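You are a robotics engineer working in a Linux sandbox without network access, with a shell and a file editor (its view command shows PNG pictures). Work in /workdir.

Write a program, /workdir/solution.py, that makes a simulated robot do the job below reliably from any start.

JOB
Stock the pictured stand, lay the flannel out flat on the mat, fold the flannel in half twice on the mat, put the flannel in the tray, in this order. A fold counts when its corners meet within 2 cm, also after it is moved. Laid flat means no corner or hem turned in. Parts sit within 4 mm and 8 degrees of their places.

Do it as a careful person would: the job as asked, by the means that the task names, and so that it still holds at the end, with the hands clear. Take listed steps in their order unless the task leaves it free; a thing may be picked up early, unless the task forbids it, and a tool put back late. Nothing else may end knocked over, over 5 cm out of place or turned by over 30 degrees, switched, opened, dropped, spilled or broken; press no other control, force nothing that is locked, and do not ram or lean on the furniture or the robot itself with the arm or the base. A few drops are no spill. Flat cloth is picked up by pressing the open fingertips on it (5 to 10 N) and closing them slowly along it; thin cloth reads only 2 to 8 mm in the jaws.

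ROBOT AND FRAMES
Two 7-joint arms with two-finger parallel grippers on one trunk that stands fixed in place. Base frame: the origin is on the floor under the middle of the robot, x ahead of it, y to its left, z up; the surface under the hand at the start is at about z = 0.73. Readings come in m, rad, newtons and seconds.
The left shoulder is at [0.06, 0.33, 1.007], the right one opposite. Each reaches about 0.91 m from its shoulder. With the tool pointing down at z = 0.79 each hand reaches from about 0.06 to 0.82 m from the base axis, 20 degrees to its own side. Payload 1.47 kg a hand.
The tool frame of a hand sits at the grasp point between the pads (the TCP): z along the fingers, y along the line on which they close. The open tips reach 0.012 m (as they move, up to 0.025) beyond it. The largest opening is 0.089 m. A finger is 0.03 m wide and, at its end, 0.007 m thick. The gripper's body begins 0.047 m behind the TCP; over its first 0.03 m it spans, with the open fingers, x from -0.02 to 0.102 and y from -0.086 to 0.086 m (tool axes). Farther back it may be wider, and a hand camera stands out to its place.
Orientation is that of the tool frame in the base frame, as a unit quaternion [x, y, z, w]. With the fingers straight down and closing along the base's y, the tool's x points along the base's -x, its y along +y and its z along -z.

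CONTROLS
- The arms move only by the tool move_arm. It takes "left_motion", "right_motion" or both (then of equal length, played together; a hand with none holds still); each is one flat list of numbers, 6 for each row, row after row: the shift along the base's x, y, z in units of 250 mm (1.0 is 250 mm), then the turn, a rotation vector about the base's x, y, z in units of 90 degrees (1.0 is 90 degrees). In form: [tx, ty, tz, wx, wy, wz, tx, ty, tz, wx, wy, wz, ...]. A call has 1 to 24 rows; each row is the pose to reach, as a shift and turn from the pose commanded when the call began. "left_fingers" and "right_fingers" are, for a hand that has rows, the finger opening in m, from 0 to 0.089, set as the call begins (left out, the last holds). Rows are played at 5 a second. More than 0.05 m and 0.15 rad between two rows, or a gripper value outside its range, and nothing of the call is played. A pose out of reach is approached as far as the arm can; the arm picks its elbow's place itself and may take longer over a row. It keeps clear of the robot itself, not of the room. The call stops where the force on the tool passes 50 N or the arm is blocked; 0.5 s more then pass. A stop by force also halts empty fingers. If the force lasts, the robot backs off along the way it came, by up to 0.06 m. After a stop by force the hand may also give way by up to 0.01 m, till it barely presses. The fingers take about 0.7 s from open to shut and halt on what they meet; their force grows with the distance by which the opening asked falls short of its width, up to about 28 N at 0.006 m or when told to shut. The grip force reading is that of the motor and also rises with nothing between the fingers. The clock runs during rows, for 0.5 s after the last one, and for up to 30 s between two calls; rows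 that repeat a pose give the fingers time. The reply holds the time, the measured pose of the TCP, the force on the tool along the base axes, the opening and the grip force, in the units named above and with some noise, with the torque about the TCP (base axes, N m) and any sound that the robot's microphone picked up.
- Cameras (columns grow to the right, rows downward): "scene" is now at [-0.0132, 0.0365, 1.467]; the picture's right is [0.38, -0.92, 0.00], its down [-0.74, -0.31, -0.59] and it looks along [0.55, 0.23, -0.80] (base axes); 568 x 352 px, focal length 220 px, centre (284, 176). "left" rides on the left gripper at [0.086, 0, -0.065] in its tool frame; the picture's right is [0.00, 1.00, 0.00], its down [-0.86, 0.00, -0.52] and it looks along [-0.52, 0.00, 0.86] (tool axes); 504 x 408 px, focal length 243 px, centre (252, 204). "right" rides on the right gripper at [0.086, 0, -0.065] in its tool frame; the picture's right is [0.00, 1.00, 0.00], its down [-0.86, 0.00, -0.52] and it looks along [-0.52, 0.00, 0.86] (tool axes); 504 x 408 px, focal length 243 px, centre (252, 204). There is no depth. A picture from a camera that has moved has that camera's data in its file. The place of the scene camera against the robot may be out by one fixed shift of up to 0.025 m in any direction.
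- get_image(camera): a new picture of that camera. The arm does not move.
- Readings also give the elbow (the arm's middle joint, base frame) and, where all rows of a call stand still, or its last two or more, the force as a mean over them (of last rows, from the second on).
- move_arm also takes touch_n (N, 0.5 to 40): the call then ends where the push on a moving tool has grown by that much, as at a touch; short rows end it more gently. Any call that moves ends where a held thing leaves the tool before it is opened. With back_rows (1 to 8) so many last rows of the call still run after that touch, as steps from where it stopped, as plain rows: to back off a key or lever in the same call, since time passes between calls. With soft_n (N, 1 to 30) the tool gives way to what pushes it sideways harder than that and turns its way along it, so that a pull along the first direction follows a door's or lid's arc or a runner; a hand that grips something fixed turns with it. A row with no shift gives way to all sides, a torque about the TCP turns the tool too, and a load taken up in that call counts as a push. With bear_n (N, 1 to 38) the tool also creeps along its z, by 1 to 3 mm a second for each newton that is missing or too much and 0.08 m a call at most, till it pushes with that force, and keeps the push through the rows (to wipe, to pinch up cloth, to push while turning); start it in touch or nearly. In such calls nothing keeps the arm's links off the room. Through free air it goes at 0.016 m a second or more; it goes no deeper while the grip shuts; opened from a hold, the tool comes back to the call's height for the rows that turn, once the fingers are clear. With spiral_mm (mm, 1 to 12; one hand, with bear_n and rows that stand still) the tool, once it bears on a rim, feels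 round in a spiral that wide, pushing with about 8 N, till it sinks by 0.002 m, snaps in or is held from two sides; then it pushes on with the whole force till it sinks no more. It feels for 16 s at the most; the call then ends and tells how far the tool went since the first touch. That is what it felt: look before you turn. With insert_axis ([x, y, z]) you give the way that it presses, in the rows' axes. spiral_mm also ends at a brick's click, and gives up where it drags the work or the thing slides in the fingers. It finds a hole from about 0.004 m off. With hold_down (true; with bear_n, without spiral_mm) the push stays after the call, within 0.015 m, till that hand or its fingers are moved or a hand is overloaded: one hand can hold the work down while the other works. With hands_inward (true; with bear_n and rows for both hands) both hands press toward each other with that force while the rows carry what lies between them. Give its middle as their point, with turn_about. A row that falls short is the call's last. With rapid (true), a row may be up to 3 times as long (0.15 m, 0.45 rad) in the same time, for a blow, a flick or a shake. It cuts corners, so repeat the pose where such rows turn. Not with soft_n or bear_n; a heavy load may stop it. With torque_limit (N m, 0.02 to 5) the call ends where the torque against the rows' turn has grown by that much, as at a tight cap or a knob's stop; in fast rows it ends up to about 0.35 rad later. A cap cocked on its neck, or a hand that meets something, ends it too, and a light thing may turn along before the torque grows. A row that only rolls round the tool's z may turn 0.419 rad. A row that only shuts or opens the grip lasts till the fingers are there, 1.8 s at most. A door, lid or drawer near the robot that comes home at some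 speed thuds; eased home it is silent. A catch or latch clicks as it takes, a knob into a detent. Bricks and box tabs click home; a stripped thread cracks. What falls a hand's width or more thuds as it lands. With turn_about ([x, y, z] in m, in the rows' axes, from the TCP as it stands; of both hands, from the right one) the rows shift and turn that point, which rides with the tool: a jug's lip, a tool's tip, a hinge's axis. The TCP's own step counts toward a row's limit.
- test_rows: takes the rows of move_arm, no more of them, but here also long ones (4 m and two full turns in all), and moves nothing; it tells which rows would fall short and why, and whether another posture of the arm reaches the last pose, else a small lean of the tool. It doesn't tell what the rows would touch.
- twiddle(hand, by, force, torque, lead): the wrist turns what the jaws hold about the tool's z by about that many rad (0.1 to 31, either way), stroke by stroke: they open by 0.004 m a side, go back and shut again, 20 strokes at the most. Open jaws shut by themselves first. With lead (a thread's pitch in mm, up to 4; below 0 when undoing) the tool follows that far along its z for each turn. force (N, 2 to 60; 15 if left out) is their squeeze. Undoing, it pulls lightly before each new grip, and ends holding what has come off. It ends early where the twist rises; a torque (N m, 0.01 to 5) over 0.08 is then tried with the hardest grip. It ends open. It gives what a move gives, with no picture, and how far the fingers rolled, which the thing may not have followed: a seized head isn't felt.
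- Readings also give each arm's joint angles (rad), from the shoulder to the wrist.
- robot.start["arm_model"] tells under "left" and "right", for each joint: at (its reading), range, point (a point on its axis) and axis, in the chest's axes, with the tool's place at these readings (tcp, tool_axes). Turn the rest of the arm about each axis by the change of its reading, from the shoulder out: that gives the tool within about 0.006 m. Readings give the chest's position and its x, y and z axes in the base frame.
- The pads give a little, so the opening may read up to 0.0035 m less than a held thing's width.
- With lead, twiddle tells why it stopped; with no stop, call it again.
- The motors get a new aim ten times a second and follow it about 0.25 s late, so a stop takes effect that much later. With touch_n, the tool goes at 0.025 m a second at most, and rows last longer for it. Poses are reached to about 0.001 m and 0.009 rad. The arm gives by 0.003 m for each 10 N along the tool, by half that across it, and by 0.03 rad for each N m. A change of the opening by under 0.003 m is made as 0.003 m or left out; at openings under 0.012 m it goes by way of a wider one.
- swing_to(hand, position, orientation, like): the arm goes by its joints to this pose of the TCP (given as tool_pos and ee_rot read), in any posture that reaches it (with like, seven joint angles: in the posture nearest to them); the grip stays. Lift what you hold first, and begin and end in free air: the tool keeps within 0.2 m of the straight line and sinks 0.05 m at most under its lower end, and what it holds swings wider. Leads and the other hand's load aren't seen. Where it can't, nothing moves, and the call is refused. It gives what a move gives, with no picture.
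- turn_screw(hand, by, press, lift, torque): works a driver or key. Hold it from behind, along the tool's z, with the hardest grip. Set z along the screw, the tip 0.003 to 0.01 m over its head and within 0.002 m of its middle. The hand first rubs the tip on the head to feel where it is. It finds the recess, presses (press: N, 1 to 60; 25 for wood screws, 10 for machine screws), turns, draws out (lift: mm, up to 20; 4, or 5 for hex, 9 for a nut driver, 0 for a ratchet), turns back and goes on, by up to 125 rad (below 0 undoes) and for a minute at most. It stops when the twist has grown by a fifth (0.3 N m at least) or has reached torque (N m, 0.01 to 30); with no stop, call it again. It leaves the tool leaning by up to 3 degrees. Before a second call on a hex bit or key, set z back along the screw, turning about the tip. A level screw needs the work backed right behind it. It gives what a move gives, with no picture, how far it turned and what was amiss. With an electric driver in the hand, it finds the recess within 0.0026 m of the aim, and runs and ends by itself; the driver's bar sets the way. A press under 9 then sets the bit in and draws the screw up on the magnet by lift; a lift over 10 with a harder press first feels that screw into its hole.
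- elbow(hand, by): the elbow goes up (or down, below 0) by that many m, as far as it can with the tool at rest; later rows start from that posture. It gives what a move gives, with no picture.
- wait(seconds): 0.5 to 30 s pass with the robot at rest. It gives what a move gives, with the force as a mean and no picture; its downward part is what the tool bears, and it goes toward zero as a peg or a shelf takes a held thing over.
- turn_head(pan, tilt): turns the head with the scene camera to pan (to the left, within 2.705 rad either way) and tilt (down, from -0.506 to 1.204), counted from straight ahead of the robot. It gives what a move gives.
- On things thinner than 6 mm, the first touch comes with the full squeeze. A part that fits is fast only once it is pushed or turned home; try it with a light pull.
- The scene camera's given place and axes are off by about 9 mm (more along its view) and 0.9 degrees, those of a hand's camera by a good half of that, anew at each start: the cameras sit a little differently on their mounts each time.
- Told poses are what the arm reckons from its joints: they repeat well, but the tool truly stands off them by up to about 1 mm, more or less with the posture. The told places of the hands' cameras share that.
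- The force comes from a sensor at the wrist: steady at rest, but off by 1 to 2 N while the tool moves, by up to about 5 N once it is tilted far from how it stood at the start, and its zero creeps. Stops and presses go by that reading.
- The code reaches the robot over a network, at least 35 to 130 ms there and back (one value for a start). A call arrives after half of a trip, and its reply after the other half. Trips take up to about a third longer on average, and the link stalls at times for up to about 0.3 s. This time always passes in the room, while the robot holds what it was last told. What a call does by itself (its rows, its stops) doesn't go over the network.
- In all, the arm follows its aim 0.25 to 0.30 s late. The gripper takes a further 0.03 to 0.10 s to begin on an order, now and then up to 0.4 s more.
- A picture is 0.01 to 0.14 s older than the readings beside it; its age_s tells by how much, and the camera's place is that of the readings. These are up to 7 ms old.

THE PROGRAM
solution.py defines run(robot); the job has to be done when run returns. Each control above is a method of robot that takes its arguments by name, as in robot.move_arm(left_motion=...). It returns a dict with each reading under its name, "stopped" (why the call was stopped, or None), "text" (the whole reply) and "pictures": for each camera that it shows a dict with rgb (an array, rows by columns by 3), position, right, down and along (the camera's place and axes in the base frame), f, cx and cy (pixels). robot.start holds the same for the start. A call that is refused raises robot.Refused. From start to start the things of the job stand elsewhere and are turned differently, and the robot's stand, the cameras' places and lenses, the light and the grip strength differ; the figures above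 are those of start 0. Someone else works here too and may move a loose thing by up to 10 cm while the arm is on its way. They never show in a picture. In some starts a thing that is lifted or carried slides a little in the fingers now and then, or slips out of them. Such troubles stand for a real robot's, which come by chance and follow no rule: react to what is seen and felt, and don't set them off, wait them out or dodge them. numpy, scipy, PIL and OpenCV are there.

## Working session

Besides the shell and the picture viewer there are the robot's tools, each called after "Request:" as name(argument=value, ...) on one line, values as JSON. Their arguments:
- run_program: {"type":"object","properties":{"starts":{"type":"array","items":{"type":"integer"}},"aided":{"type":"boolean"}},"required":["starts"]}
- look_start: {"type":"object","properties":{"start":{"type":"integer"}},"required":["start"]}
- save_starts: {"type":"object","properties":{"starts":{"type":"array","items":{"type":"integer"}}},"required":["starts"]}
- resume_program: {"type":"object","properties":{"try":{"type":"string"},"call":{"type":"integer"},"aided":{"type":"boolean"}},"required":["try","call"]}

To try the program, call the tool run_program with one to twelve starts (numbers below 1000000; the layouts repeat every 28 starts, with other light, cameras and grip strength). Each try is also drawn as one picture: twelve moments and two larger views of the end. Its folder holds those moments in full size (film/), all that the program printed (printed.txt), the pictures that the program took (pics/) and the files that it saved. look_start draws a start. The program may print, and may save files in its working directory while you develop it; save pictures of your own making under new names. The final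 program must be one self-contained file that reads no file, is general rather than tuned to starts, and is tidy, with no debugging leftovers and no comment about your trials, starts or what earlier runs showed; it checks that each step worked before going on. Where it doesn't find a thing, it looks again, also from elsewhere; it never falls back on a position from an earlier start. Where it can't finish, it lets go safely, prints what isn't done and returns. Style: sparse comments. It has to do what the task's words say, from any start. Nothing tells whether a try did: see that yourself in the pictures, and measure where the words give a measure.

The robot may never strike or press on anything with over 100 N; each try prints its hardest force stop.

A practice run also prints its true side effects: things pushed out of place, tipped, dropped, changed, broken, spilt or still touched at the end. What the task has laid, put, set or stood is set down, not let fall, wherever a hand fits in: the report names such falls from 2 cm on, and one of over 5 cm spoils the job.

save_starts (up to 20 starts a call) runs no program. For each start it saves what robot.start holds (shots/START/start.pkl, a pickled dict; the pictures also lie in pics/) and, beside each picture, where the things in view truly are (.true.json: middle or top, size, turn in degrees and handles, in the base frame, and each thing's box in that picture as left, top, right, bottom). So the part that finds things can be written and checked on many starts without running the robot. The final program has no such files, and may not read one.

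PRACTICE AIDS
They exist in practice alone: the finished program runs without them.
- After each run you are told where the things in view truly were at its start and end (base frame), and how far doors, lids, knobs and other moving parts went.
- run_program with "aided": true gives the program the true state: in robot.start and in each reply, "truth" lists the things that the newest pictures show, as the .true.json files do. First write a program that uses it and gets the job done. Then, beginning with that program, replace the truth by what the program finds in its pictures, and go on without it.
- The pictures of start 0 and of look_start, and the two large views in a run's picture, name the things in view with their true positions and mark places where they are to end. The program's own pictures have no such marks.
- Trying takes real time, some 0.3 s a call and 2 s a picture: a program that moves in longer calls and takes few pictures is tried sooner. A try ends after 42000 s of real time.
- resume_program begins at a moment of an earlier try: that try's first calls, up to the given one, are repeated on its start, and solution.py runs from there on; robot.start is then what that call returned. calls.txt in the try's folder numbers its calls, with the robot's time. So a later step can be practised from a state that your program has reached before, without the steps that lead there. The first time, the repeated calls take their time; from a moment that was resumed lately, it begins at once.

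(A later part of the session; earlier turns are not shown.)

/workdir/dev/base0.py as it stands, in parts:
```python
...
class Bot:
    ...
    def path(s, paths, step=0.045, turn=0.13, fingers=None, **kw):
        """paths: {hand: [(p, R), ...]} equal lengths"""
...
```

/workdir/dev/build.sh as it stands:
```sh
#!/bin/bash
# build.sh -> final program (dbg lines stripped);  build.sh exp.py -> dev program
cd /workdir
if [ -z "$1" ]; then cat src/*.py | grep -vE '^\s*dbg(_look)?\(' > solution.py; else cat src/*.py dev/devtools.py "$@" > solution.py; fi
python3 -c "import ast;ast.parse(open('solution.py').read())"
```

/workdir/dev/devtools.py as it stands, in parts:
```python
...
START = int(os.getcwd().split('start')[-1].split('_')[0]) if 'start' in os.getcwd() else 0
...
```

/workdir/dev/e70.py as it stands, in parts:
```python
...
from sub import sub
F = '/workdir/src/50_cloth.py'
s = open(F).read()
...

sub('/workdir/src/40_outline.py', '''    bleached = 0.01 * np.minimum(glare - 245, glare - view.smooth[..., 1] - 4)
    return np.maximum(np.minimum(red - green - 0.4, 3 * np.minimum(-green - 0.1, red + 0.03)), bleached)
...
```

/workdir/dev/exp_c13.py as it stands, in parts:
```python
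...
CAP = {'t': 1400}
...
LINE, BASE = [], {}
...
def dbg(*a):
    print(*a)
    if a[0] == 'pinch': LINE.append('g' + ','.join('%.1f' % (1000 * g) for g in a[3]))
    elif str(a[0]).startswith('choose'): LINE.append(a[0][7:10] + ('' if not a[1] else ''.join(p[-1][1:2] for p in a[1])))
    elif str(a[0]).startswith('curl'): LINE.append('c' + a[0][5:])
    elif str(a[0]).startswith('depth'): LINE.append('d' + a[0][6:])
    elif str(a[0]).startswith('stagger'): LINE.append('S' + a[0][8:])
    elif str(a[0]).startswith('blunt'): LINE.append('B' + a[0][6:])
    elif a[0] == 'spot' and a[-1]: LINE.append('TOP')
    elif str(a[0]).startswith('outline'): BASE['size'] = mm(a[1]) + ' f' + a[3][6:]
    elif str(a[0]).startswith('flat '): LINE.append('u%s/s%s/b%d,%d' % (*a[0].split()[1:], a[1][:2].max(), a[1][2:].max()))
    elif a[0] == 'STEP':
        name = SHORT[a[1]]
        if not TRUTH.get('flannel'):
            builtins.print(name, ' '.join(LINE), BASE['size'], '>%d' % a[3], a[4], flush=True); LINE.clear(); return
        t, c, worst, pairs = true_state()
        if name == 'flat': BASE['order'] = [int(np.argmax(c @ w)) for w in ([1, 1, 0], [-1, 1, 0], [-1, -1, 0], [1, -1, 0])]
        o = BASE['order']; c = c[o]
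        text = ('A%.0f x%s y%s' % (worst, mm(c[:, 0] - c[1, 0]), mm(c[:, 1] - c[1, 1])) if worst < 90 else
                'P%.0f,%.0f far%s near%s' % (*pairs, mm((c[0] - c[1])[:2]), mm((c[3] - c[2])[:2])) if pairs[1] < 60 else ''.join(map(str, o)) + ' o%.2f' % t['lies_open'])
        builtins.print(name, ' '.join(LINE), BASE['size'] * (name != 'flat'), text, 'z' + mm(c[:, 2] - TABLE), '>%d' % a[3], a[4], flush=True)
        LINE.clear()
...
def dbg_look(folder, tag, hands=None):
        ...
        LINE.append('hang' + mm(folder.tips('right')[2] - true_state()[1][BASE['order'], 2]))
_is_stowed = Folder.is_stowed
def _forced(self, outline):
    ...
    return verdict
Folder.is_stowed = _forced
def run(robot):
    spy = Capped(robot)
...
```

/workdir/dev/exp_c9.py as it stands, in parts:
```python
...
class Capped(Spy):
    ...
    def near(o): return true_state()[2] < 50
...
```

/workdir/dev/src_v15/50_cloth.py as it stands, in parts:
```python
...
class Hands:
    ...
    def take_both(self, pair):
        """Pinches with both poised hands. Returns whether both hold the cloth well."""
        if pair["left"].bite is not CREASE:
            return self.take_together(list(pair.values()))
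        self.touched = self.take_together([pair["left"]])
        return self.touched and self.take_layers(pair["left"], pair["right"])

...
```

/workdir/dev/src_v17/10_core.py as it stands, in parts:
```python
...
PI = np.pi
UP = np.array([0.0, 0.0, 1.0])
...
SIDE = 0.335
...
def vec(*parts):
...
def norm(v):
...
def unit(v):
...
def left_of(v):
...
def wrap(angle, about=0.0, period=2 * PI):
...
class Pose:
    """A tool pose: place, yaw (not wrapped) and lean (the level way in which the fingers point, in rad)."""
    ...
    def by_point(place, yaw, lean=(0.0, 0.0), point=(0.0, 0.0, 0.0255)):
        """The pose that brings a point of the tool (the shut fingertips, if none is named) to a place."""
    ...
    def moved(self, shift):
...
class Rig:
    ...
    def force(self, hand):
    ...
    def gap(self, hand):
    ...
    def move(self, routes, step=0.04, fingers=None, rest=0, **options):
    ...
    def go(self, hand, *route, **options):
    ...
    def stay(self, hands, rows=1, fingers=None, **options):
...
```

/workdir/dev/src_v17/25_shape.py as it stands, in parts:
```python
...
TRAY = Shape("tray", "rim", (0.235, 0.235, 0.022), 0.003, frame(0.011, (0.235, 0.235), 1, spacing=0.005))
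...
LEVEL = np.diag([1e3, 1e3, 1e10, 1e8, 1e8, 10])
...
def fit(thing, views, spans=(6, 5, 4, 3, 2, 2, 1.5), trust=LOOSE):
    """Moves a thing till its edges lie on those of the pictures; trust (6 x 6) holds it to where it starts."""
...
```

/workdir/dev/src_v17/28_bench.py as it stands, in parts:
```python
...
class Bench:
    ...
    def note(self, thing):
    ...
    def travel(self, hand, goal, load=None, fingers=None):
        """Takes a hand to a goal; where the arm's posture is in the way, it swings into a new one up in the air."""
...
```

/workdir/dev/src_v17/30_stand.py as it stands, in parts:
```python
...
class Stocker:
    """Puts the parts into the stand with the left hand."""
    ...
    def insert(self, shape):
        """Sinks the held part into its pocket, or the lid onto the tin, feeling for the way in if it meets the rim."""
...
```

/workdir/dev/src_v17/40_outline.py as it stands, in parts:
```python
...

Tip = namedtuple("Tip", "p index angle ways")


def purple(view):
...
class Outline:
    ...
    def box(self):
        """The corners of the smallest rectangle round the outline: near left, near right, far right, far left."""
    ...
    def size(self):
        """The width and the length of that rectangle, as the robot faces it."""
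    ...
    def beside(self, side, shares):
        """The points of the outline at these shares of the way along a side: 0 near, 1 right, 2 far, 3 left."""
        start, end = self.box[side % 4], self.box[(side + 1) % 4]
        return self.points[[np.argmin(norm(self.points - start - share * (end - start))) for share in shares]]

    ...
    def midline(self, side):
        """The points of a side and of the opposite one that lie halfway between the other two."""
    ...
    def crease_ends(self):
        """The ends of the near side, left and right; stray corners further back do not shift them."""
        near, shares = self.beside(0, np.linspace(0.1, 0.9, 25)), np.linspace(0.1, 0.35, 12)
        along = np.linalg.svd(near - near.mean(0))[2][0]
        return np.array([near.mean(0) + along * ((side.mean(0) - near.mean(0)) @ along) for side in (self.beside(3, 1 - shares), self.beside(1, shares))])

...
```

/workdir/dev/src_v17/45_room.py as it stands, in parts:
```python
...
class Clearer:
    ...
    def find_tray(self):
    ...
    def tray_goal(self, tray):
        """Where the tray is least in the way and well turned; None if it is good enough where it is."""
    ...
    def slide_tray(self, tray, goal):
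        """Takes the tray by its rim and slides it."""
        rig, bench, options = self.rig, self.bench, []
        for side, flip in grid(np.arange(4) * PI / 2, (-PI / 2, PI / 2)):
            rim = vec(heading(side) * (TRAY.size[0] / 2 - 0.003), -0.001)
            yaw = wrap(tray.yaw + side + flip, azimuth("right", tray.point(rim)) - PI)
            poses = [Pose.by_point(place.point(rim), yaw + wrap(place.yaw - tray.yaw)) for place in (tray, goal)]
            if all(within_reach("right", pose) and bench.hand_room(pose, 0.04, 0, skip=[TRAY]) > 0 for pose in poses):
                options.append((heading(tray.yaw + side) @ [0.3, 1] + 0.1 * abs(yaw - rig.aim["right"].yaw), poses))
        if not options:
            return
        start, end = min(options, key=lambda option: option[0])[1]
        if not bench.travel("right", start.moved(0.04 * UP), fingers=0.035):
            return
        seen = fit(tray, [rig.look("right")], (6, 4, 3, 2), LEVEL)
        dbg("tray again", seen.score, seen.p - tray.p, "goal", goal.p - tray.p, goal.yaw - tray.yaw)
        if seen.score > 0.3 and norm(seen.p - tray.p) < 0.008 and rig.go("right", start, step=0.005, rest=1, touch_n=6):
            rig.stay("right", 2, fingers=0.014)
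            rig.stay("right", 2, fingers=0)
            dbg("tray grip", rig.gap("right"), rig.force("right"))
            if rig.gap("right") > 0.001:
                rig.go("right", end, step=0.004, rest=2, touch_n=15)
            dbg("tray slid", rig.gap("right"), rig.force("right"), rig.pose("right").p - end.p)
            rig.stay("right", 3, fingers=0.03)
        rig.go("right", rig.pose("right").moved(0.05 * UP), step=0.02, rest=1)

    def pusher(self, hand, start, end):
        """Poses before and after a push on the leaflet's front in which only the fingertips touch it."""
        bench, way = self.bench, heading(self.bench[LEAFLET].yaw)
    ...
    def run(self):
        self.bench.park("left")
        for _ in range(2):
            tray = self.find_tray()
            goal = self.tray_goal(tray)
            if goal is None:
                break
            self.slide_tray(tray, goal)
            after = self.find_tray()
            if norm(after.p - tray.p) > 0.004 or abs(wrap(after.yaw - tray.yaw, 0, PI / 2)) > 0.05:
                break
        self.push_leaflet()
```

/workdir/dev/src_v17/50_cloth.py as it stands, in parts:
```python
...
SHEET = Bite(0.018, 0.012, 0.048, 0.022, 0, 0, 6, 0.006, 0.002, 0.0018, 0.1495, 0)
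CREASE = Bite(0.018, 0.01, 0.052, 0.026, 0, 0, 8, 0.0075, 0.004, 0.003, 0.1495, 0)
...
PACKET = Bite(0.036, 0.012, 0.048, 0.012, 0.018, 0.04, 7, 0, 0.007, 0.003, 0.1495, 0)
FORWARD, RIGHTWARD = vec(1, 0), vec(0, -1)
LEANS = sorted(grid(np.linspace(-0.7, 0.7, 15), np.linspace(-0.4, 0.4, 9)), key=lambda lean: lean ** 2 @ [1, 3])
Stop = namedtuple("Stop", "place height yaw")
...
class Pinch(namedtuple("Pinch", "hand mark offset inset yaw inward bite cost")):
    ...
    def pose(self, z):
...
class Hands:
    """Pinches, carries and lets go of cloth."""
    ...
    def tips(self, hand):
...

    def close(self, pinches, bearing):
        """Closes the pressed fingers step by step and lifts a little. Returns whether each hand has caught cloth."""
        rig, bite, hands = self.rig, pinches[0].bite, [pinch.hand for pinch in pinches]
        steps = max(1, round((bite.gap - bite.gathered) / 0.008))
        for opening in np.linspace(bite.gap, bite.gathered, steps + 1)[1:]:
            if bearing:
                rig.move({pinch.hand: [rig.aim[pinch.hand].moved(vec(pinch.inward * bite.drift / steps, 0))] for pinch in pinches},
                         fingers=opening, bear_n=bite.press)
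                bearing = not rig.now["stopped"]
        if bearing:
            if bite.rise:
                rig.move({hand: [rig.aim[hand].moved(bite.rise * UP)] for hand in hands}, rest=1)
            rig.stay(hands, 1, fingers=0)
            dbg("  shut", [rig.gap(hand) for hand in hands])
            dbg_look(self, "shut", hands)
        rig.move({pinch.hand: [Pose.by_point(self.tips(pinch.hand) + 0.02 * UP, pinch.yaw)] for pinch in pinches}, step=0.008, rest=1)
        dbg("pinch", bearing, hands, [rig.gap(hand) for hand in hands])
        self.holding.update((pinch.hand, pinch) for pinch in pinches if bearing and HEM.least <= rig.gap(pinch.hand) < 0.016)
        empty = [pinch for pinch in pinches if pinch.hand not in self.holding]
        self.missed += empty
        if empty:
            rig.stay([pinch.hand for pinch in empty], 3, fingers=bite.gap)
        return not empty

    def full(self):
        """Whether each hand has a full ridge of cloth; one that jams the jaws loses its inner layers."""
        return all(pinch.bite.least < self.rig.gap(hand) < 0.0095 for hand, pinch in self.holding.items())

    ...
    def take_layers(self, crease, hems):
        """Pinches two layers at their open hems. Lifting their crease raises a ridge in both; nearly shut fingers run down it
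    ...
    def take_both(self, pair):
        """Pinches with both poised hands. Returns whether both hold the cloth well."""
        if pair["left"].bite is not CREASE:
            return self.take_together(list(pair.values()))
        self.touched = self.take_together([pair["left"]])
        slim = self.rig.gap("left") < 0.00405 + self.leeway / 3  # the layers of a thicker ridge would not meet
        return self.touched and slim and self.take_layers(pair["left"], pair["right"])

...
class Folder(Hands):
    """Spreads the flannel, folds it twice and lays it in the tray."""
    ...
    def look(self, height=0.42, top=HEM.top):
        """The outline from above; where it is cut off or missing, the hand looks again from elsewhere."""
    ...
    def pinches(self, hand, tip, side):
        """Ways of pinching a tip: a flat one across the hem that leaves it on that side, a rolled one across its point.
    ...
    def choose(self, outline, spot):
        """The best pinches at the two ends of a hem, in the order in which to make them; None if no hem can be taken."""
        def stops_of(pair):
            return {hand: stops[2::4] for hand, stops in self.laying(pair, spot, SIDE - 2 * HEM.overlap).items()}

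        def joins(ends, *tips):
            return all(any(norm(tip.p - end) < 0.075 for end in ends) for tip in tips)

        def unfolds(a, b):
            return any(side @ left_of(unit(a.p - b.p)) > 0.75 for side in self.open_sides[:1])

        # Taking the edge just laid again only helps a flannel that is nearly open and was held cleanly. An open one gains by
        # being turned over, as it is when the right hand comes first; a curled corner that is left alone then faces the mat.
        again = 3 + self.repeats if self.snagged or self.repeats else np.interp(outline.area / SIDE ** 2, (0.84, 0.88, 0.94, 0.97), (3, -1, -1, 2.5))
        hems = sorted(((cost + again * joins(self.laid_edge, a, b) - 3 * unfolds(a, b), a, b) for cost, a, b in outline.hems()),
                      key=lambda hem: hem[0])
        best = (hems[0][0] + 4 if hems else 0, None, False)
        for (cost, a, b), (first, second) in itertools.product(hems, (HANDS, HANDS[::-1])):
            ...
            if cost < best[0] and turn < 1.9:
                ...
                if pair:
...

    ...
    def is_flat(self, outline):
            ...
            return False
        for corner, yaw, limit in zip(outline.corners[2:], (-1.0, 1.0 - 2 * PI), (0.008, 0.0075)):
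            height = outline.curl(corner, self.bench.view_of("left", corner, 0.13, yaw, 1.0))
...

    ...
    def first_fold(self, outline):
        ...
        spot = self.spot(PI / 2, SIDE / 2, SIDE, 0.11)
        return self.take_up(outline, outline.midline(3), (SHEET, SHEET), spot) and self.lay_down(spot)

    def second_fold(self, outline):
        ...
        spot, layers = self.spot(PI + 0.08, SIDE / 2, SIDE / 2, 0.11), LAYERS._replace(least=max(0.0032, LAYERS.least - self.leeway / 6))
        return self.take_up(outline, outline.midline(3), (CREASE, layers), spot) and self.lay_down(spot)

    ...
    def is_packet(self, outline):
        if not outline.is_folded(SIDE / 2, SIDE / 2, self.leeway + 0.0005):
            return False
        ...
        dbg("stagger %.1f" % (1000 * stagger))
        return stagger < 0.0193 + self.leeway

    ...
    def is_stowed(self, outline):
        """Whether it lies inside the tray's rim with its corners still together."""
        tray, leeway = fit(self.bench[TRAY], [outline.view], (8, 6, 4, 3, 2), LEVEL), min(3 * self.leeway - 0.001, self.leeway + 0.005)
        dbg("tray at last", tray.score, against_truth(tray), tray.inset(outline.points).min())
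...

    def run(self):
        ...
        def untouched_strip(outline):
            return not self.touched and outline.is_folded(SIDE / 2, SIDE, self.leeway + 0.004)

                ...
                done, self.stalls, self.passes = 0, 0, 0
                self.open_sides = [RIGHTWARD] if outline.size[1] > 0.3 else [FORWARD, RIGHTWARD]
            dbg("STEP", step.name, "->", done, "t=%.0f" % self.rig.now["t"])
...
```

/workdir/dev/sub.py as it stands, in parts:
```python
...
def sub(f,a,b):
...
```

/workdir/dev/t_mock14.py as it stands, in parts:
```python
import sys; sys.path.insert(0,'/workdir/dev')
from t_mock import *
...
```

```bash
cd /workdir && cat > /tmp/edit1.py <<'EOF'
import sys; sys.path.insert(0,'/workdir/dev')
from sub import sub
R='src/45_room.py'; C='src/50_cloth.py'
sub(R,'''        """Takes the tray by its rim and slides it."""
''','''        """Takes the tray by its rim and slides it. Returns whether it had hold of the rim."""
''')
sub(R,'''        if not options:
            return
        start, end = min(options, key=lambda option: option[0])[1]
        if not bench.travel("right", start.moved(0.04 * UP), fingers=0.035):
            return
        seen = fit(tray, [rig.look("right")], (6, 4, 3, 2), LEVEL)
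        dbg("tray again", seen.score, seen.p - tray.p, "goal", goal.p - tray.p, goal.yaw - tray.yaw)
        if seen.score > 0.3 and norm(seen.p - tray.p) < 0.008 and rig.go("right", start, step=0.005, rest=1, touch_n=6):
            rig.stay("right", 2, fingers=0.014)
            rig.stay("right", 2, fingers=0)
            dbg("tray grip", rig.gap("right"), rig.force("right"))
            if rig.gap("right") > 0.001:
                rig.go("right", end, step=0.004, rest=2, touch_n=15)
            dbg("tray slid", rig.gap("right"), rig.force("right"), rig.pose("right").p - end.p)
            rig.stay("right", 3, fingers=0.03)
        rig.go("right", rig.pose("right").moved(0.05 * UP), step=0.02, rest=1)
''','''        if not options:
            return False
        start, end = min(options, key=lambda option: option[0])[1]
        if not bench.travel("right", start.moved(0.04 * UP), fingers=0.035):
            return False
        seen, held = fit(tray, [rig.look("right")], (6, 4, 3, 2), LEVEL), False
        dbg("tray again", seen.score, seen.p - tray.p, "goal", goal.p - tray.p, goal.yaw - tray.yaw)
        if seen.score > 0.3 and norm(bench.note(seen).p - tray.p) < 0.008 and rig.go("right", start, step=0.005, rest=1, touch_n=6):
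            rig.stay("right", 2, fingers=0.014)
            rig.stay("right", 2, fingers=0)
            dbg("tray grip", rig.gap("right"), rig.force("right"))
            held = rig.gap("right") > 0.001
            if held and rig.go("right", end, step=0.004, rest=2, touch_n=15):
                bench.note(goal)
            dbg("tray slid", rig.gap("right"), rig.force("right"), rig.pose("right").p - end.p)
            rig.stay("right", 3, fingers=0.03)
        rig.go("right", rig.pose("right").moved(0.05 * UP), step=0.02, rest=1)
        return held
''')
sub(R,'''        for _ in range(2):
            tray = self.find_tray()
            goal = self.tray_goal(tray)
            if goal is None:
                break
            self.slide_tray(tray, goal)
            after = self.find_tray()
            if norm(after.p - tray.p) > 0.004 or abs(wrap(after.yaw - tray.yaw, 0, PI / 2)) > 0.05:
                break
''','''        self.find_tray()
        for _ in range(3):
            tray = self.bench[TRAY]
            goal = self.tray_goal(tray)
            if goal is None:
                break
            slid = self.slide_tray(tray, goal)
            if slid or self.bench[TRAY] is tray:
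                self.find_tray()
            if slid:
                break
''')
# cloth
sub(C,'''FORWARD, RIGHTWARD = vec(1, 0), vec(0, -1)
''','''JAMMED = 0.0095
''')
sub(C,'''            dbg_look(self, "shut", hands)
        rig.move(''','''            dbg_look(self, "shut", hands)
            for pinch in pinches if bite.top == PACKET.top else []:
                self.ease(pinch)
        rig.move(''')
sub(C,'''    def close(self, pinches, bearing):
''','''    def ease(self, pinch):
        """Frees jaws that a rolled crease has jammed: they tip the roll over and take it anew."""
        rig, hand, place = self.rig, pinch.hand, self.tips(pinch.hand)
        for _ in range(3):
            if rig.gap(hand) > JAMMED:
                dbg("ease", hand, rig.gap(hand))
                rig.go(hand, Pose.by_point(place + 0.005 * UP, pinch.yaw, -0.45 * pinch.inward), rest=1)
                rig.stay(hand, 1, fingers=0.02)
                rig.go(hand, Pose.by_point(place, pinch.yaw), rest=1)
                rig.stay(hand, 2, fingers=0)

    def close(self, pinches, bearing):
''')
sub(C,"pinch.bite.least < self.rig.gap(hand) < 0.0095 for","pinch.bite.least < self.rig.gap(hand) < JAMMED for")
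sub(C,'''        slim = self.rig.gap("left") < 0.00405 + self.leeway / 3  # the layers of a thicker ridge would not meet
        return self.touched and slim and self.take_layers(''','''        return self.touched and self.take_layers(''')
sub(C,'''            return any(side @ left_of(unit(a.p - b.p)) > 0.75 for side in self.open_sides[:1])''',
'''            return any(joins(outline.box[side:side + 2], a, b) for side in self.open_sides[:1])''')
sub(C,"- 3 * unfolds(a, b)","- 4 * unfolds(a, b)")
sub(C,'''[RIGHTWARD] if outline.size[1] > 0.3 else [FORWARD, RIGHTWARD]''','''[RIGHT_SIDE] if outline.size[1] > 0.22 else [FAR_SIDE, RIGHT_SIDE]''')
sub('src/40_outline.py','''Tip = namedtuple("Tip", "p index angle ways")
''','''Tip = namedtuple("Tip", "p index angle ways")
NEAR_SIDE, RIGHT_SIDE, FAR_SIDE, LEFT_SIDE = range(4)
''')
sub('src/40_outline.py','''along a side: 0 near, 1 right, 2 far, 3 left."""''','''along a side."""''')
sub('src/40_outline.py','''near, shares = self.beside(0, np.linspace''','''near, shares = self.beside(NEAR_SIDE, np.linspace''')
sub('src/40_outline.py','''        return np.array([near.mean(0) + along * ((side.mean(0) - near.mean(0)) @ along) for side in (self.beside(3, 1 - shares), self.beside(1, shares))])''',
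'''        sides = self.beside(LEFT_SIDE, 1 - shares), self.beside(RIGHT_SIDE, shares)
        return np.array([near.mean(0) + along * ((side.mean(0) - near.mean(0)) @ along) for side in sides])''')
sub(C,"outline.midline(3), (SHEET, SHEET)","outline.midline(LEFT_SIDE), (SHEET, SHEET)")
sub(C,"outline.midline(3), (CREASE, layers)","outline.midline(LEFT_SIDE), (CREASE, layers)")
sub(C,"(0.008, 0.0075)):","(0.008, 0.0045)):")
sub(C,"SIDE / 2, SIDE / 2, self.leeway + 0.0005):","SIDE / 2, SIDE / 2, self.leeway + 0.006):")
sub(C,"stagger < 0.0193 + self.leeway","stagger < 0.021 + self.leeway")
sub(C,"min(3 * self.leeway - 0.001, self.leeway + 0.005)","self.leeway + 0.004")
EOF
cat dev/sub.py; python3 /tmp/edit1.py && grep -n "def stray_packet" -A2 src/50_cloth.py && python3 dev/h1.py 2>&1 | tail -70
```

```text
import os
def sub(f,a,b):
    f=os.path.join('/workdir',f); s=open(f).read(); assert s.count(a)==1,(f,a,s.count(a)); open(f,'w').write(s.replace(a,b))
618:        def stray_packet(outline):
619-            return not self.in_tray(outline) and outline.is_folded(SIDE / 2, SIDE / 2, self.leeway + 0.005)
620-
062 448             -,-,- | u-0.5/s7.3/b3 c3.7 c1.2 2301 z1,1,14,5           | v1 170,343 P6,9 far1,-9 near0,0            | g3.7 g4.4 A19 x-3,0,-2,-17     | s g3.1,4.8 A16
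062 449               -,- | u8.0/s1.7/b6 c4.0 c5.3 2103 z3,10,10,1           | v1 171,342 P4,9 far-4,-8 near-1,3          | g3.8 g4.6 A15 x-6,0,-3,-14     | s g3.5,4.9 A18
062 450         -,-,-,-,- | u-0.8/s8.0/b3 c4.2 c3.8 3210 z4,11,12,1          | v1 170,343 P9,11 far-7,1 near-2,-9         | g3.6 g4.1 A21 x-18,0,-4,-20    | s g4.1,4.8 A23
062 452     -,-,-,-,-,-,- | u0.7/s6.7/b3 c4.5 c2.2 3012 z1,12,10,6           | v1 173,345 P7,14 far-6,-1 near-9,-8        | g4.0 g4.4 A18 x-8,0,-6,-18     |  
062 453             -,-,- | u2.5/s7.2/b5 c0.8 c4.8 2301 z1,1,10,1            | v1 171,340 P4,6 far6,-2 near2,-3           | g3.6 g4.4 A14 x3,0,-1,-11      | s g4.0,5.2 A16
062 460               -,- | u0.7/s2.8/b3 c1.3 c1.1 3012 z2,12,12,1           | v1 171,340 P7,9 far-6,1 near-8,-4          | g4.0 g4.8 A11 x-5,0,-4,-11     | s g4.4,6.4 A14
062 462               -,- | u2.6/s2.9/b6 c3.7 c5.3 2103 z6,9,10,1            | v1 170,344 P10,13 far0,-11 near0,-10       | g3.5 g3.5 A34 x-18,0,-6,-30    | s g4.4,4.0 A25
062 473   -,-,-,-,-,-,-,- | u-0.2/s2.0/b4 c3.3 c4.1 0123 z14,7,12,1          | v1 173,346 P10,15 far5,-10 near1,-10       | g4.6 g4.9 A24 x5,0,-3,-17      |  
072 504          03,21,01 | u3.0/s6.3/b0,4 c2.3 c2.7  3012 z1,6,17,1         | 170,341 f.985 P7,11 far-11,1 near-6,-3     | g3.9 g4.4 A20 x-19,0,-1,-20    |  
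072 506          03,21,10 | u1.9/s4.8/b6,4 c1.8 c3.9  3012 z1,13,16,1        | 171,341 f.992 P9,11 far-9,1 near-5,-10     | g3.6 g4.7 A11 x-8,0,-3,-10     |  
072 507             03,01 | u1.2/s0.0/b1,3 c4.5 c4.8  2103 z5,10,10,4        | 172,341 f.974 P7,8 far1,-4 near2,-3        | g4.5 g4.8 A14 x-1,0,-5,-13     |  
072 511                03 | u3.6/s2.8/b5,4 c5.7 c0.2  2301 z1,1,5,8          | 173,343 f.963 P8,15 far7,-4 near9,-7       | g3.2                           |  
072 513                   | fold1  342,337 f.961 3012 z2,10,15,1             | 169,346 f.970 P9,12 far-9,-2 near-7,-10    | g3.6 g4.4 A17 x-12,0,-5,-16    |  
072 515 21,03,03,01,03,01 | u2.3/s2.3/b3,4 c4.6 c7.7  2103 z6,22,8,1         | 171,342 f.982 P8,9 far1,-7 near1,-8        | g3.9 g4.7 A19 x-4,0,-4,-18     |  
072 518       03,10,23,10 | u1.4/s2.8/b1,5 c5.0 c6.0  2103 z3,8,13,1         | 171,344 f.979 P6,11 far4,0 near4,-10       | g4.1 g4.8 A25 x-1,0,-3,-24     |  
072 519       03,21,10,12 | u6.9/s7.7/b1,9 c2.5 c7.1  3210 z1,8,1,1          | 170,340 f.974 P11,11 far-9,6 near-4,-10    | g3.6 g4.3 A17 x-12,0,-2,-16    |  
072 523 01,01,01,01,01,03 | u0.4/s0.3/b2,6 c7.8 c7.2  2301 z1,13,8,9         | 170,345 f.969 P5,12 far4,2 near10,-7       | g3.6 g3.6 A42 x-18,0,-5,-35    |  
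072 526       03,21,03,12 | u0.5/s3.2/b6,3 c1.5 c6.6  3210 z8,10,1,1         | 171,342 f.982 P5,11 far-6,-1 near-5,-2     | g3.6 g3.9 A20 x-13,0,-2,-14    |  
072 529          03,01,23 | u4.5/s6.9/b5,4 c2.2 c6.1  1230 z3,1,19,1         | 171,344 f.971 P4,14 far-3,-2 near-4,-13    | g3.7 g4.3 A29 x-17,0,1,-22     |  
072 531          23,01,03 | u2.6/s8.4/b4,6 c0.6 c3.5  2301 z1,1,1,1          | 172,344 f.973 P2,9 far-2,-9 near2,-1       | g3.6 g4.4 A18 x-4,0,-4,-16     |  
078 536    03,30,10,30,10 | u-0.2/s1.7/b2,2 c3.4 c2.3  2103 z3,1,13,5        | 170,344 f.971 P9,10 far0,-10 near-3,-8     | g3.2 g4.7 A13 x-1,0,-2,-8      | t g23.6,24.3 A14
078 537          03,21,03 | u-3.4/s8.4/b2,5 c1.8 c1.1  2301 z1,1,12,1        | 173,346 f.979 P3,5 far5,-2 near2,-2        | g3.5 g4.4 A21 x-2,0,-5,-20     | t g4.0,4.0 A18
078 540    03,03,21,03,12 | u2.1/s7.9/b2,4 c2.7 c3.8  3210 z4,10,1,1         | 170,344 f.984 P7,8 far-5,-1 near-2,-8      | g3.5 g4.3 A13 x-6,0,0,-10      | t g3.2,4.9 A22
078 544             02,12 | u5.9/s7.9/b4,5 c2.3 c1.8  3210 z1,10,1,1         | 170,342 f.983 P4,13 far-4,-1 near-5,-12    | g3.6 g3.6 A34 x-20,0,-5,-30    | t g4.4,0.0 A34
078 545       03,21,10,01 | u2.2/s2.8/b4,5 c2.4 c3.0  3012 z1,11,12,2        | 172,340 f.991 P5,11 far-4,-2 near-4,-10    | g3.7 g4.7 A11 x-4,0,1,-7       | t g4.7,5.9 A6
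078 546       03,01,23,10 | u3.8/s4.5/b1,7 c3.0 c4.7  2103 z5,12,8,1         | 169,342 f.987 P7,15 far0,-1 near15,-2      | g4.3 g5.7 A23 x-2,0,-4,-23     | t g4.1,4.3 A25
078 554          03,21,01 | u11.2/s6.4/b3,6 c1.8 c3.7  3012 z1,6,15,1        | 172,340 f.965 P9,12 far-8,-5 near-9,-8     | g2.4                           |  
078 557    03,01,23,30,21 | u7.5/s3.2/b5,5 c8.0 c7.1  3210 z8,3,1,11         | 172,344 f.977 P9,11 far-3,-2 near-1,-8     | g4.3 g2.7                      |  
081 560          03,21,01 | u2.7/s6.9/b1,5 c0.3 c2.7  3012 z1,10,13,1        | 170,338 f.992 P7,11 far-7,1 near-6,-9      | g3.6 g4.3 A16 x-9,0,-5,-15     | s g4.3,5.8 A9
081 563 21,01,12,01,21,01 | u2.5/s2.6/b1,10 c2.6 c11.1  3012 z1,9,7,1        | 172,341 f.986 P6,10 far-8,6 near-4,-4      | g3.7 g4.4 A18 x-8,0,-2,-14     | s g4.1,5.1 A15
081 566       03,21,03,21 | u4.6/s6.1/b4,3 c3.0 c8.3  3210 z9,11,10,1        | 170,347 f.965 P11,12 far-7,-1 near-6,-9    | g4.1 g4.9 A17 x-4,0,-1,-5      | s g8.7,11.6 A18
081 567          03,03,21 | u8.2/s3.1/b9,4 c4.6 c4.2  3210 z7,12,2,4         | 171,346 f.969 P12,14 far-11,-1 near-11,-4  | g3.5 g4.9 A22 x-19,0,-10,-21   |  
081 570           -,03,01 | u8.9/s3.3/b10,5 c7.5 c1.2  2103 z1,1,1,10        | 172,347 f.970 P15,19 far7,-17 near6,-10    | g6.1 g5.1 A20 x1,0,-2,-12      | s g4.8,12.2 A21
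081 577          03,21,10 | u0.7/s4.1/b2,4 c1.4 c3.7  3012 z1,5,11,1         | 170,343 f.985 P10,13 far-9,-5 near-8,-10   | g3.5 g3.8                      |  
081 578       03,21,30,21 | u4.3/s3.0/b5,4 c3.2 c4.0  3210 z2,11,1,1         | 171,346 f.976 P6,8 far-5,0 near-5,-6       | g4.0 g4.4 A15 x-4,0,-6,-14     | s g4.4,6.4 A14
081 580          03,01,23 | u7.5/s1.2/b8,3 c1.1 c8.0  1230 z4,1,1,1          | 172,344 f.975 P5,7 far-3,-4 near-7,-2      | g4.1 g4.9 A25 x-3,0,-14,-21    | s g4.1,5.9 A13
081 581          23,03,01 | u2.1/s2.3/b1,4 c1.2 c1.1  2103 z1,9,12,1         | 171,337 f.973 P2,3 far1,-2 near0,2         | g3.6 g4.3 A20 x-4,0,-5,-19     | s g3.2,4.8 A18
081 583             03,21 | u2.7/s6.1/b3,7 c0.7 c7.2  3210 z5,10,5,1         | 171,343 f.971 P11,14 far-12,2 near-8,-8    | g3.6 g4.1                      |  
081 583    02,21,23,01,32 | u4.5/s1.7/b4,6 c2.5 c6.8  0321 z8,9,12,1         | 171,342 f.974 P6,6 far2,0 near5,-4         | g3.6 g4.8 A19 x0,0,1,-13       | s g4.3,6.0 A16
081 584       03,21,03,21 | u5.6/s6.9/b6,6 c3.1 c5.1  3210 z7,10,1,1         | 170,343 f.975 P8,11 far-8,0 near-5,-6      | g3.6 g4.8 A19 x-12,0,-5,-15    | s g4.4,4.8 A21
081 586          03,21,01 | u7.6/s8.6/b2,7 c5.6 c7.9  3012 z1,6,11,6         | 171,342 f.978 P9,12 far-5,7 near-4,-10     | g2.3                           |  
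081 586             20,01 | u3.6/s5.8/b1,4 c1.4 c5.2  3012 z2,8,11,3         | 170,344 f.981 P4,9 far-2,1 near-3,-8       | g3.6 g4.9 A18 x-7,0,-8,-17     | s g4.3,5.9 A13
083 589             03,01 | u-0.2/s3.5/b1,4 c6.6 c1.8  2103 z1,12,10,7       | 174,341 f.982 P2,13 far1,-2 near5,6        | g4.5                           |  
083 589             01,01 | u2.6/s0.2/b3,9 c1.0 c4.1  2103 z5,11,11,1        | 174,342 f.983 P3,6 far0,-2 near5,2         | g4.0 g5.6 A15 x0,0,-2,-13      | s g4.5,6.4 A11
083 590             03,21 | u0.3/s0.7/b3,4 c0.5 c5.5  3210 z6,11,10,1        | 170,343 f.980 P9,14 far-12,0 near-9,-1     | g3.5 g4.4 A16 x-12,0,-6,-15    | s g4.8,4.0 A22
083 590 12,03,30,21,03,23 | u-0.4/s0.5/b3,4 c0.7 c1.4  1230 z1,8,11,1        | 171,343 f.980 P5,14 far-5,-2 near-6,-13    | g2.4                           |  
083 590             20,23 | u4.2/s1.7/b1,4 c0.5 c1.3  1230 z1,9,15,1         | 171,342 f.984 P5,9 far-5,-2 near-5,-8      | g3.5 g4.4 A21 x-12,0,-5,-20    |  
083 592 03,32,30,30,21,23 | u-2.1/s0.5/b3,1 c8.5 c7.5  0321 z9,1,7,9         | 172,342 f.985 P9,9 far-2,-2 near1,1        | g3.6 g4.4 A19 x-4,0,-1,-14     | s g4.0,6.1 A15
083 592             10,32 | u5.4/s1.9/b3,9 c3.8 c3.4  1230 z1,11,16,1        | 170,344 f.982 P3,3 far-2,1 near2,-2        | g2.1                           |  
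083 592             01,23 | u2.2/s3.7/b2,6 c3.1 c1.9  1230 z2,14,16,1        | 170,345 f.985 P3,8 far-5,-3 near-2,-2      | g2.1                           |  
083 593          03,21,01 | u1.9/s8.3/b0,4 c2.4 c1.4  3012 z1,9,11,1         | 170,342 f.990 P8,9 far-8,1 near-4,-8       | g3.9 g4.3 A14 x-7,0,-2,-12     | s g4.3,12.1 A15
083 593    22,32,02,12,30 | u3.8/s6.1/b2,4 c9.2 c2.6  2301 z1,1,13,9         | 170,340 f.966 P9,17 far-5,-16 near5,5      | g3.9 g3.1                      |  
083 597       23,03,01,21 | u5.9/s1.9/b4,8 c6.4 c8.2  3210 z13,1,1,6         | 170,344 f.968 P9,19 far-15,6 near0,-8      | g4.5                           |  
083 597             20,12 | u5.9/s0.1/b0,9 c8.4 c3.6  0123 z1,14,7,1         | 172,342 f.977 P4,15 far0,3 near13,7        | g3.5 g6.1 A22 x-5,0,0,-20      |  
083 599 03,01,03,01,03,01 | u10.1/s0.9/b3,11 c10.8 c5.1  2301 z5,10,9,1      | 172,346 f.961 P14,27 far4,-8 near27,-4     | g3.2 g4.0                      |  
083 601       03,21,10,03 | u-0.5/s4.4/b3,3 c5.5 c3.3  2301 z1,1,11,6        | 172,345 f.976 P6,8 far5,-3 near5,-4        | g3.9 g4.8 A16 x1,0,-1,-14      | s g4.5,5.1 A16
083 601 30,01,01,23,03,32 | u11.6/s3.2/b6,8 c8.3 c6.4  0321 z3,12,1,1        | 172,349 f.970 P7,10 far5,-4 near3,-6       | g3.6 g3.9                      |  
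083 603       03,21,12,03 | u-0.4/s1.2/b5,2 c2.0 c1.2  2301 z1,16,12,3       | 170,342 f.985 P5,8 far5,-2 near3,-5        | g4.0 g5.2 A16 x2,0,-2,-13      | s g4.9,5.9 A10
083 610          03,21,01 | u4.8/s5.8/b0,4 c1.3 c2.0  3012 z1,8,11,1         | 173,341 f.985 P7,11 far-7,0 near-3,-10     | g4.1                           |  
083 613          03,01,23 | u-2.5/s1.1/b1,2 c1.5 c6.2  1230 z3,4,12,1        | 171,344 f.977 P5,6 far-4,0 near-5,-4       | g4.0 g5.2 A13 x-1,0,-3,-10     |  
083 615 03,03,12,23,21,23 | u8.2/s2.0/b5,3 c8.0 c7.0  1230 z11,3,1,9         | 170,344 f.982 P15,22 far-10,-9 near-8,-10  | g3.7 g4.4 A46 x-17,0,-3,-37    |  
```

```bash
cd /workdir && cat > /tmp/edit2.py <<'EOF'
import sys; sys.path.insert(0,'/workdir/dev')
from sub import sub
C='src/50_cloth.py'
sub(C,"(0.008, 0.0045)):","(0.008, 0.006)):")
sub(C,"SIDE / 2, SIDE / 2, self.leeway + 0.005)\n","SIDE / 2, SIDE / 2, self.leeway + 0.008)\n")
EOF
python3 /tmp/edit2.py; diff dev/exp_c11.py dev/exp_c12.py | head -60; cat dev/t_mock.py | head -120; cat dev/g4.py
```

```text
20c20
<         CAP['t'] = self.rig.now['t'] + 850
---
>         CAP['t'] = self.rig.now['t'] + 1150
62,67d61
< # variants
< VARIANT = START % 2
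< PUSH, DIE, LOW = ((0.003, 0.012, 0.008), (0.005, 0.010, 0.007))[VARIANT]
< builtins.print('variant', PUSH, DIE, LOW)
< def _skip(self): CAP['t'] = self.rig.now['t'] + 850
< Stocker.run = _skip
"""Runs the cloth steps on a kinematic mock robot that draws a purple polygon."""
import sys; sys.path.insert(0,'/workdir/dev')
from t_plan import *
class Mock:
    class Refused(Exception): pass
    def __init__(s):
        s.p={'left':Pose((.36,.52,.95),-1.8),'right':Pose((.33,-.17,.95),-1.6)}; s.g={h:OPEN for h in HANDS}; s.t=0; s.poly=None; s.cloth=.0042; s.log=[]; s.start=s.state()
    def state(s,f=0):
        r={'t':s.t,'stopped':None,'text':'every row is in reach'}
        for h in HANDS:
            w=s.p[h].yaw-azimuth(h,s.p[h].p)+PI
            r.update({h+'_tool_pos':s.p[h].p,h+'_ee_rot':s.p[h].rot.as_quat(),h+'_wrist_force':[0,0,f],h+'_finger_gap':s.g[h],h+'_joint angles':[0,0,0,0,0,0,w if h=='left' else -w],h+'_elbow':SHOULDER[h]})
        return r
    def move_arm(s,**k):
        for h in HANDS:
            if h+'_motion' in k:
                rows=np.reshape(k[h+'_motion'],(-1,6)); assert len(rows)<=24
                d=np.diff(np.vstack([np.zeros(6),rows]),axis=0); assert norm(d[:,:3]).max()*.25<=.0501,d
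                s.p[h]=Pose.of(s.p[h].p+.25*rows[-1,:3],Rot.from_rotvec(rows[-1,3:]*PI/2)*s.p[h].rot,s.p[h].yaw+rows[-1,5]*PI/2); n=len(rows)
                if h+'_fingers' in k: s.g[h]=max(k[h+'_fingers'],s.cloth)
                s.log.append((h,s.p[h].point([0,0,.0255]).round(3),s.g[h]))
        s.t+=n*.2+.6
        return s.state(k.get('bear_n',0))
    def test_rows(s,**k): return s.state()
    def get_image(s,camera):
        P=s.p[camera]; ax=P.rot.as_matrix()@CAMERA_AXES
        pic=dict(rgb=np.full((408,504,3),90,np.uint8),position=P.point(CAMERA_MOUNT),right=ax[:,0],down=ax[:,1],along=ax[:,2],f=243,cx=252,cy=204)
        v=View(pic,np.zeros(6)); pl=v.on_plane(np.indices((408,504))[::-1].transpose(1,2,0),.732)[...,:2]
        m=np.all([(pl-a)@left_of(b-a)>0 for a,b in zip(s.poly,np.roll(s.poly,-1,0))],0); pic['rgb'][m]=(140,80,170)
        return {'pictures':{camera:pic}}
def folder_on(s):
    b=cleared(s); m=Mock(); b.rig=Rig(m); b.lowest=TABLE+.13; Clearer.find_tray=lambda self: self.bench[TRAY]
    return Folder(b),m
if __name__=='__main__':
    f,m=folder_on(int(sys.argv[1])); mat=f.bench[MAT].p[:2]; tray=f.bench[TRAY]
    def go(name,poly,check=None):
        m.poly=poly; f.place=poly.mean(0); o=f.look(); t=m.t; c=time.time()
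        ok=check and getattr(f,check)(o); r=getattr(f,name)(o); f.let_go(); builtins.print(name,ok,r,'%.0f s, %.1f cpu'%(m.t-t,time.time()-c))
    go('spread',Box(mat,0.1,.3,.25).box); go('draw',Box(mat-[0,.2],0.1,.2,.15).box)
    go('first_fold',Box(mat,0,.335,.335).box,'is_flat'); go('second_fold',Box(mat,0,.335,.17).box,'is_strip')
    go('even_out',Box(mat-[.05,.05],0,.17,.17).box,'is_packet'); go('stow',Box(mat-[.05,.05],0,.17,.17).box)
    go('spread',Box(tray.p[:2],tray_heading(tray),.17,.17).box,'is_stowed')
    for z,xy in ((.02,(.2,.1)),(.02,tray.p[:2]),(.3,(.4,.2))):
        f.rig.go('right',Pose.by_point(vec(xy,TABLE+z),-1.6),fingers=0); f.holding={'right':Pinch.across('right',vec(xy),vec(0,1),vec(1,0),HEM,0)}; m.log=[]; f.let_go(); builtins.print([l[1].tolist() for l in m.log if l[0]=='right'])
import sys; sys.path.insert(0,'/workdir/dev')
from lib import *
ims,lab=[],[]
for a in sys.argv[1:]:
    r,s,t0=a.split('/'); run='runs/%s_start%s'%(r,s)
    for v in views_of(run,'p*_view_of.pkl'):
        t=v.truth.get('flannel')
        if not t or v.picture['by'][1] not in ('run','_frun') or v.state['t']<float(t0) or v.eye[2]<.95: continue
        pl=Plan((.45,.17),.62,.0018,.733); im=pl.draw(v,v.rgb)[0].astype(np.float32)
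        im=np.clip(im*255/np.percentile(im,99.5),0,255).astype(np.uint8).copy()
        for k,q in enumerate(t['own_corners']):
            x=tuple(int(x) for x in pl.pixel(np.array(q[:2]))); cv2.circle(im,x,2,(0,255,255),-1); cv2.putText(im,'%d:%d'%(k,round(q[2]*1000-730)),x,0,.4,(255,255,0),1)
        ims.append(im); lab.append('%s t%.0f o%.2f'%(s,v.state['t'],t['lies_open']))
show(ims[:20],5,0.8,lab[:20])
```

```bash
cd /workdir && python3 - <<'EOF'
s=open('dev/exp_c13.py').read()
a=s.index('_is_stowed = Folder.is_stowed'); b=s.index('Folder.is_stowed = _forced')+len('Folder.is_stowed = _forced\n')
s=s[:a]+s[b:]
s=s.replace("    elif str(a[0]).startswith('stagger')","    elif a[0] == 'ease': LINE.append('E%s%.1f' % (a[1][0], 1000 * a[2])); BASE['eased'] = True\n    elif str(a[0]).startswith('stagger')")
s+='''
def _skip(self): CAP['t'] = self.rig.now['t'] + 960
Stocker.run = _skip
ABORT = START % 28 in (0, 2, 4, 6, 8, 17, 21)
_layers = Hands.take_layers
def _aborted(self, *a):
    ok = _layers(self, *a)
    if ABORT and not BASE.get('aborted'):
        BASE['aborted'] = True; LINE.append('ABORT'); return False
    return ok
Hands.take_layers = _aborted
_together = Hands.take_together
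def _again(self, pinches):
    ok = _together(self, pinches)
    if ok and len(pinches) == 2 and pinches[0].bite.top == PACKET.top and not ABORT and not BASE.get('eased') and self.stalls < 3:
        LINE.append('AGAIN'); return False
    return ok
Hands.take_together = _again
'''
open('dev/exp_c14.py','w').write(s)
EOF
tail -32 dev/exp_c14.py; dev/build.sh dev/exp_c14.py; timeout 500 python3 dev/t_mock14.py 21 exp_c14.py 2>&1 | cut -c1-160 | grep -E '^(flat|fold|stow|shapes|Trace|  File|[A-Za-z]*Error|---)' | tail -30
```

```text
                'P%.0f,%.0f far%s near%s' % (*pairs, mm((c[0] - c[1])[:2]), mm((c[3] - c[2])[:2])) if pairs[1] < 60 else ''.join(map(str, o)) + ' o%.2f' % t['lies_open'])
        builtins.print(name, ' '.join(LINE), BASE['size'] * (name != 'flat'), text, 'z' + mm(c[:, 2] - TABLE), '>%d' % a[3], a[4], flush=True)
        LINE.clear()
_look = dbg_look
def dbg_look(folder, tag, hands=None):
    if not TRUTH or tag == 'hang' or tag == 'shut' and folder.rig.gap('right') > 0.02: return
    if tag == 'down' or tag == 'shut' and (true_state()[3][1] > 60 or hands == ['left']): return
    _look(folder, tag, hands if tag == 'arc' else ['right'])
    if tag == 'high' and true_state()[2] < 90:
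        LINE.append('hang' + mm(folder.tips('right')[2] - true_state()[1][BASE['order'], 2]))
def run(robot):
    spy = Capped(robot)
    _run(spy)
    builtins.print('end t=%.0f' % spy.last['t'])

def _skip(self): CAP['t'] = self.rig.now['t'] + 960
Stocker.run = _skip
ABORT = START % 28 in (0, 2, 4, 6, 8, 17, 21)
_layers = Hands.take_layers
def _aborted(self, *a):
    ok = _layers(self, *a)
    if ABORT and not BASE.get('aborted'):
        BASE['aborted'] = True; LINE.append('ABORT'); return False
    return ok
Hands.take_layers = _aborted
_together = Hands.take_together
def _again(self, pinches):
    ok = _together(self, pinches)
    if ok and len(pinches) == 2 and pinches[0].bite.top == PACKET.top and not ABORT and not BASE.get('eased') and self.stalls < 3:
        LINE.append('AGAIN'); return False
    return ok
Hands.take_together = _again
--- loop
flat 35.0 0.0 [1. 2. 2. 0.]
flat 2.4 g3.6 g4.2 u35.0/s0.0/b2,2  A10 x5,0,4,4 y-4,0,-7,-7 z-724,-730,-723,-723 >0 t=77
flat 165.8 0.0 [1. 1. 1. 1.]
flat 0.9 g3.6 g4.2 u165.8/s0.0/b1,1  A10 x5,0,4,4 y-4,0,-7,-7 z-724,-730,-723,-723 >0 t=147
flat 1.4 0.1 [1. 2. 2. 1.]
flat 1.6 g3.6 g4.2 u1.4/s0.1/b2,2 c1.1 c0.4  A10 x5,0,4,4 y-4,0,-7,-7 z-724,-730,-723,-723 >1 t=224
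fold1 g3.6,4.2 hang913,919,913,913 168,334 f.009 A10 x5,0,4,4 y-4,0,-7,-7 z-724,-730,-723,-723 >2 t=269
fold2 g3.6 g4.2 ABORT 167,168 f.006 A10 x5,0,4,4 y-4,0,-7,-7 z-724,-730,-723,-723 >0 t=317
flat 249.2 0.8 [1. 2. 1. 2.]
flat TOP -1. g3.6 g4.2 u249.2/s0.8/b2,2  A10 x5,0,4,4 y-4,0,-7,-7 z-724,-730,-723,-723 >0 t=379
flat 165.8 0.0 [1. 1. 1. 1.]
flat TOP -0. g3.6 g4.2 u165.8/s0.0/b1,1  A10 x5,0,4,4 y-4,0,-7,-7 z-724,-730,-723,-723 >0 t=440
flat 1.4 0.1 [1. 2. 2. 1.]
flat 1.6 g3.6 g4.2 u1.4/s0.1/b2,2 c1.1 c0.4  A10 x5,0,4,4 y-4,0,-7,-7 z-724,-730,-723,-723 >1 t=517
fold1 g3.6,4.2 hang913,919,913,913 168,334 f.009 A10 x5,0,4,4 y-4,0,-7,-7 z-724,-730,-723,-723 >2 t=562
fold2 g3.6 g4.2 hang907,913,906,906 S0.0 167,168 f.006 A10 x5,0,4,4 y-4,0,-7,-7 z-724,-730,-723,-723 >3 t=628
stow g3.6,4.2 hang913,919,913,913 B2.3 166,166 f.997 A10 x5,0,4,4 y-4,0,-7,-7 z-724,-730,-723,-723 >4 t=667
```

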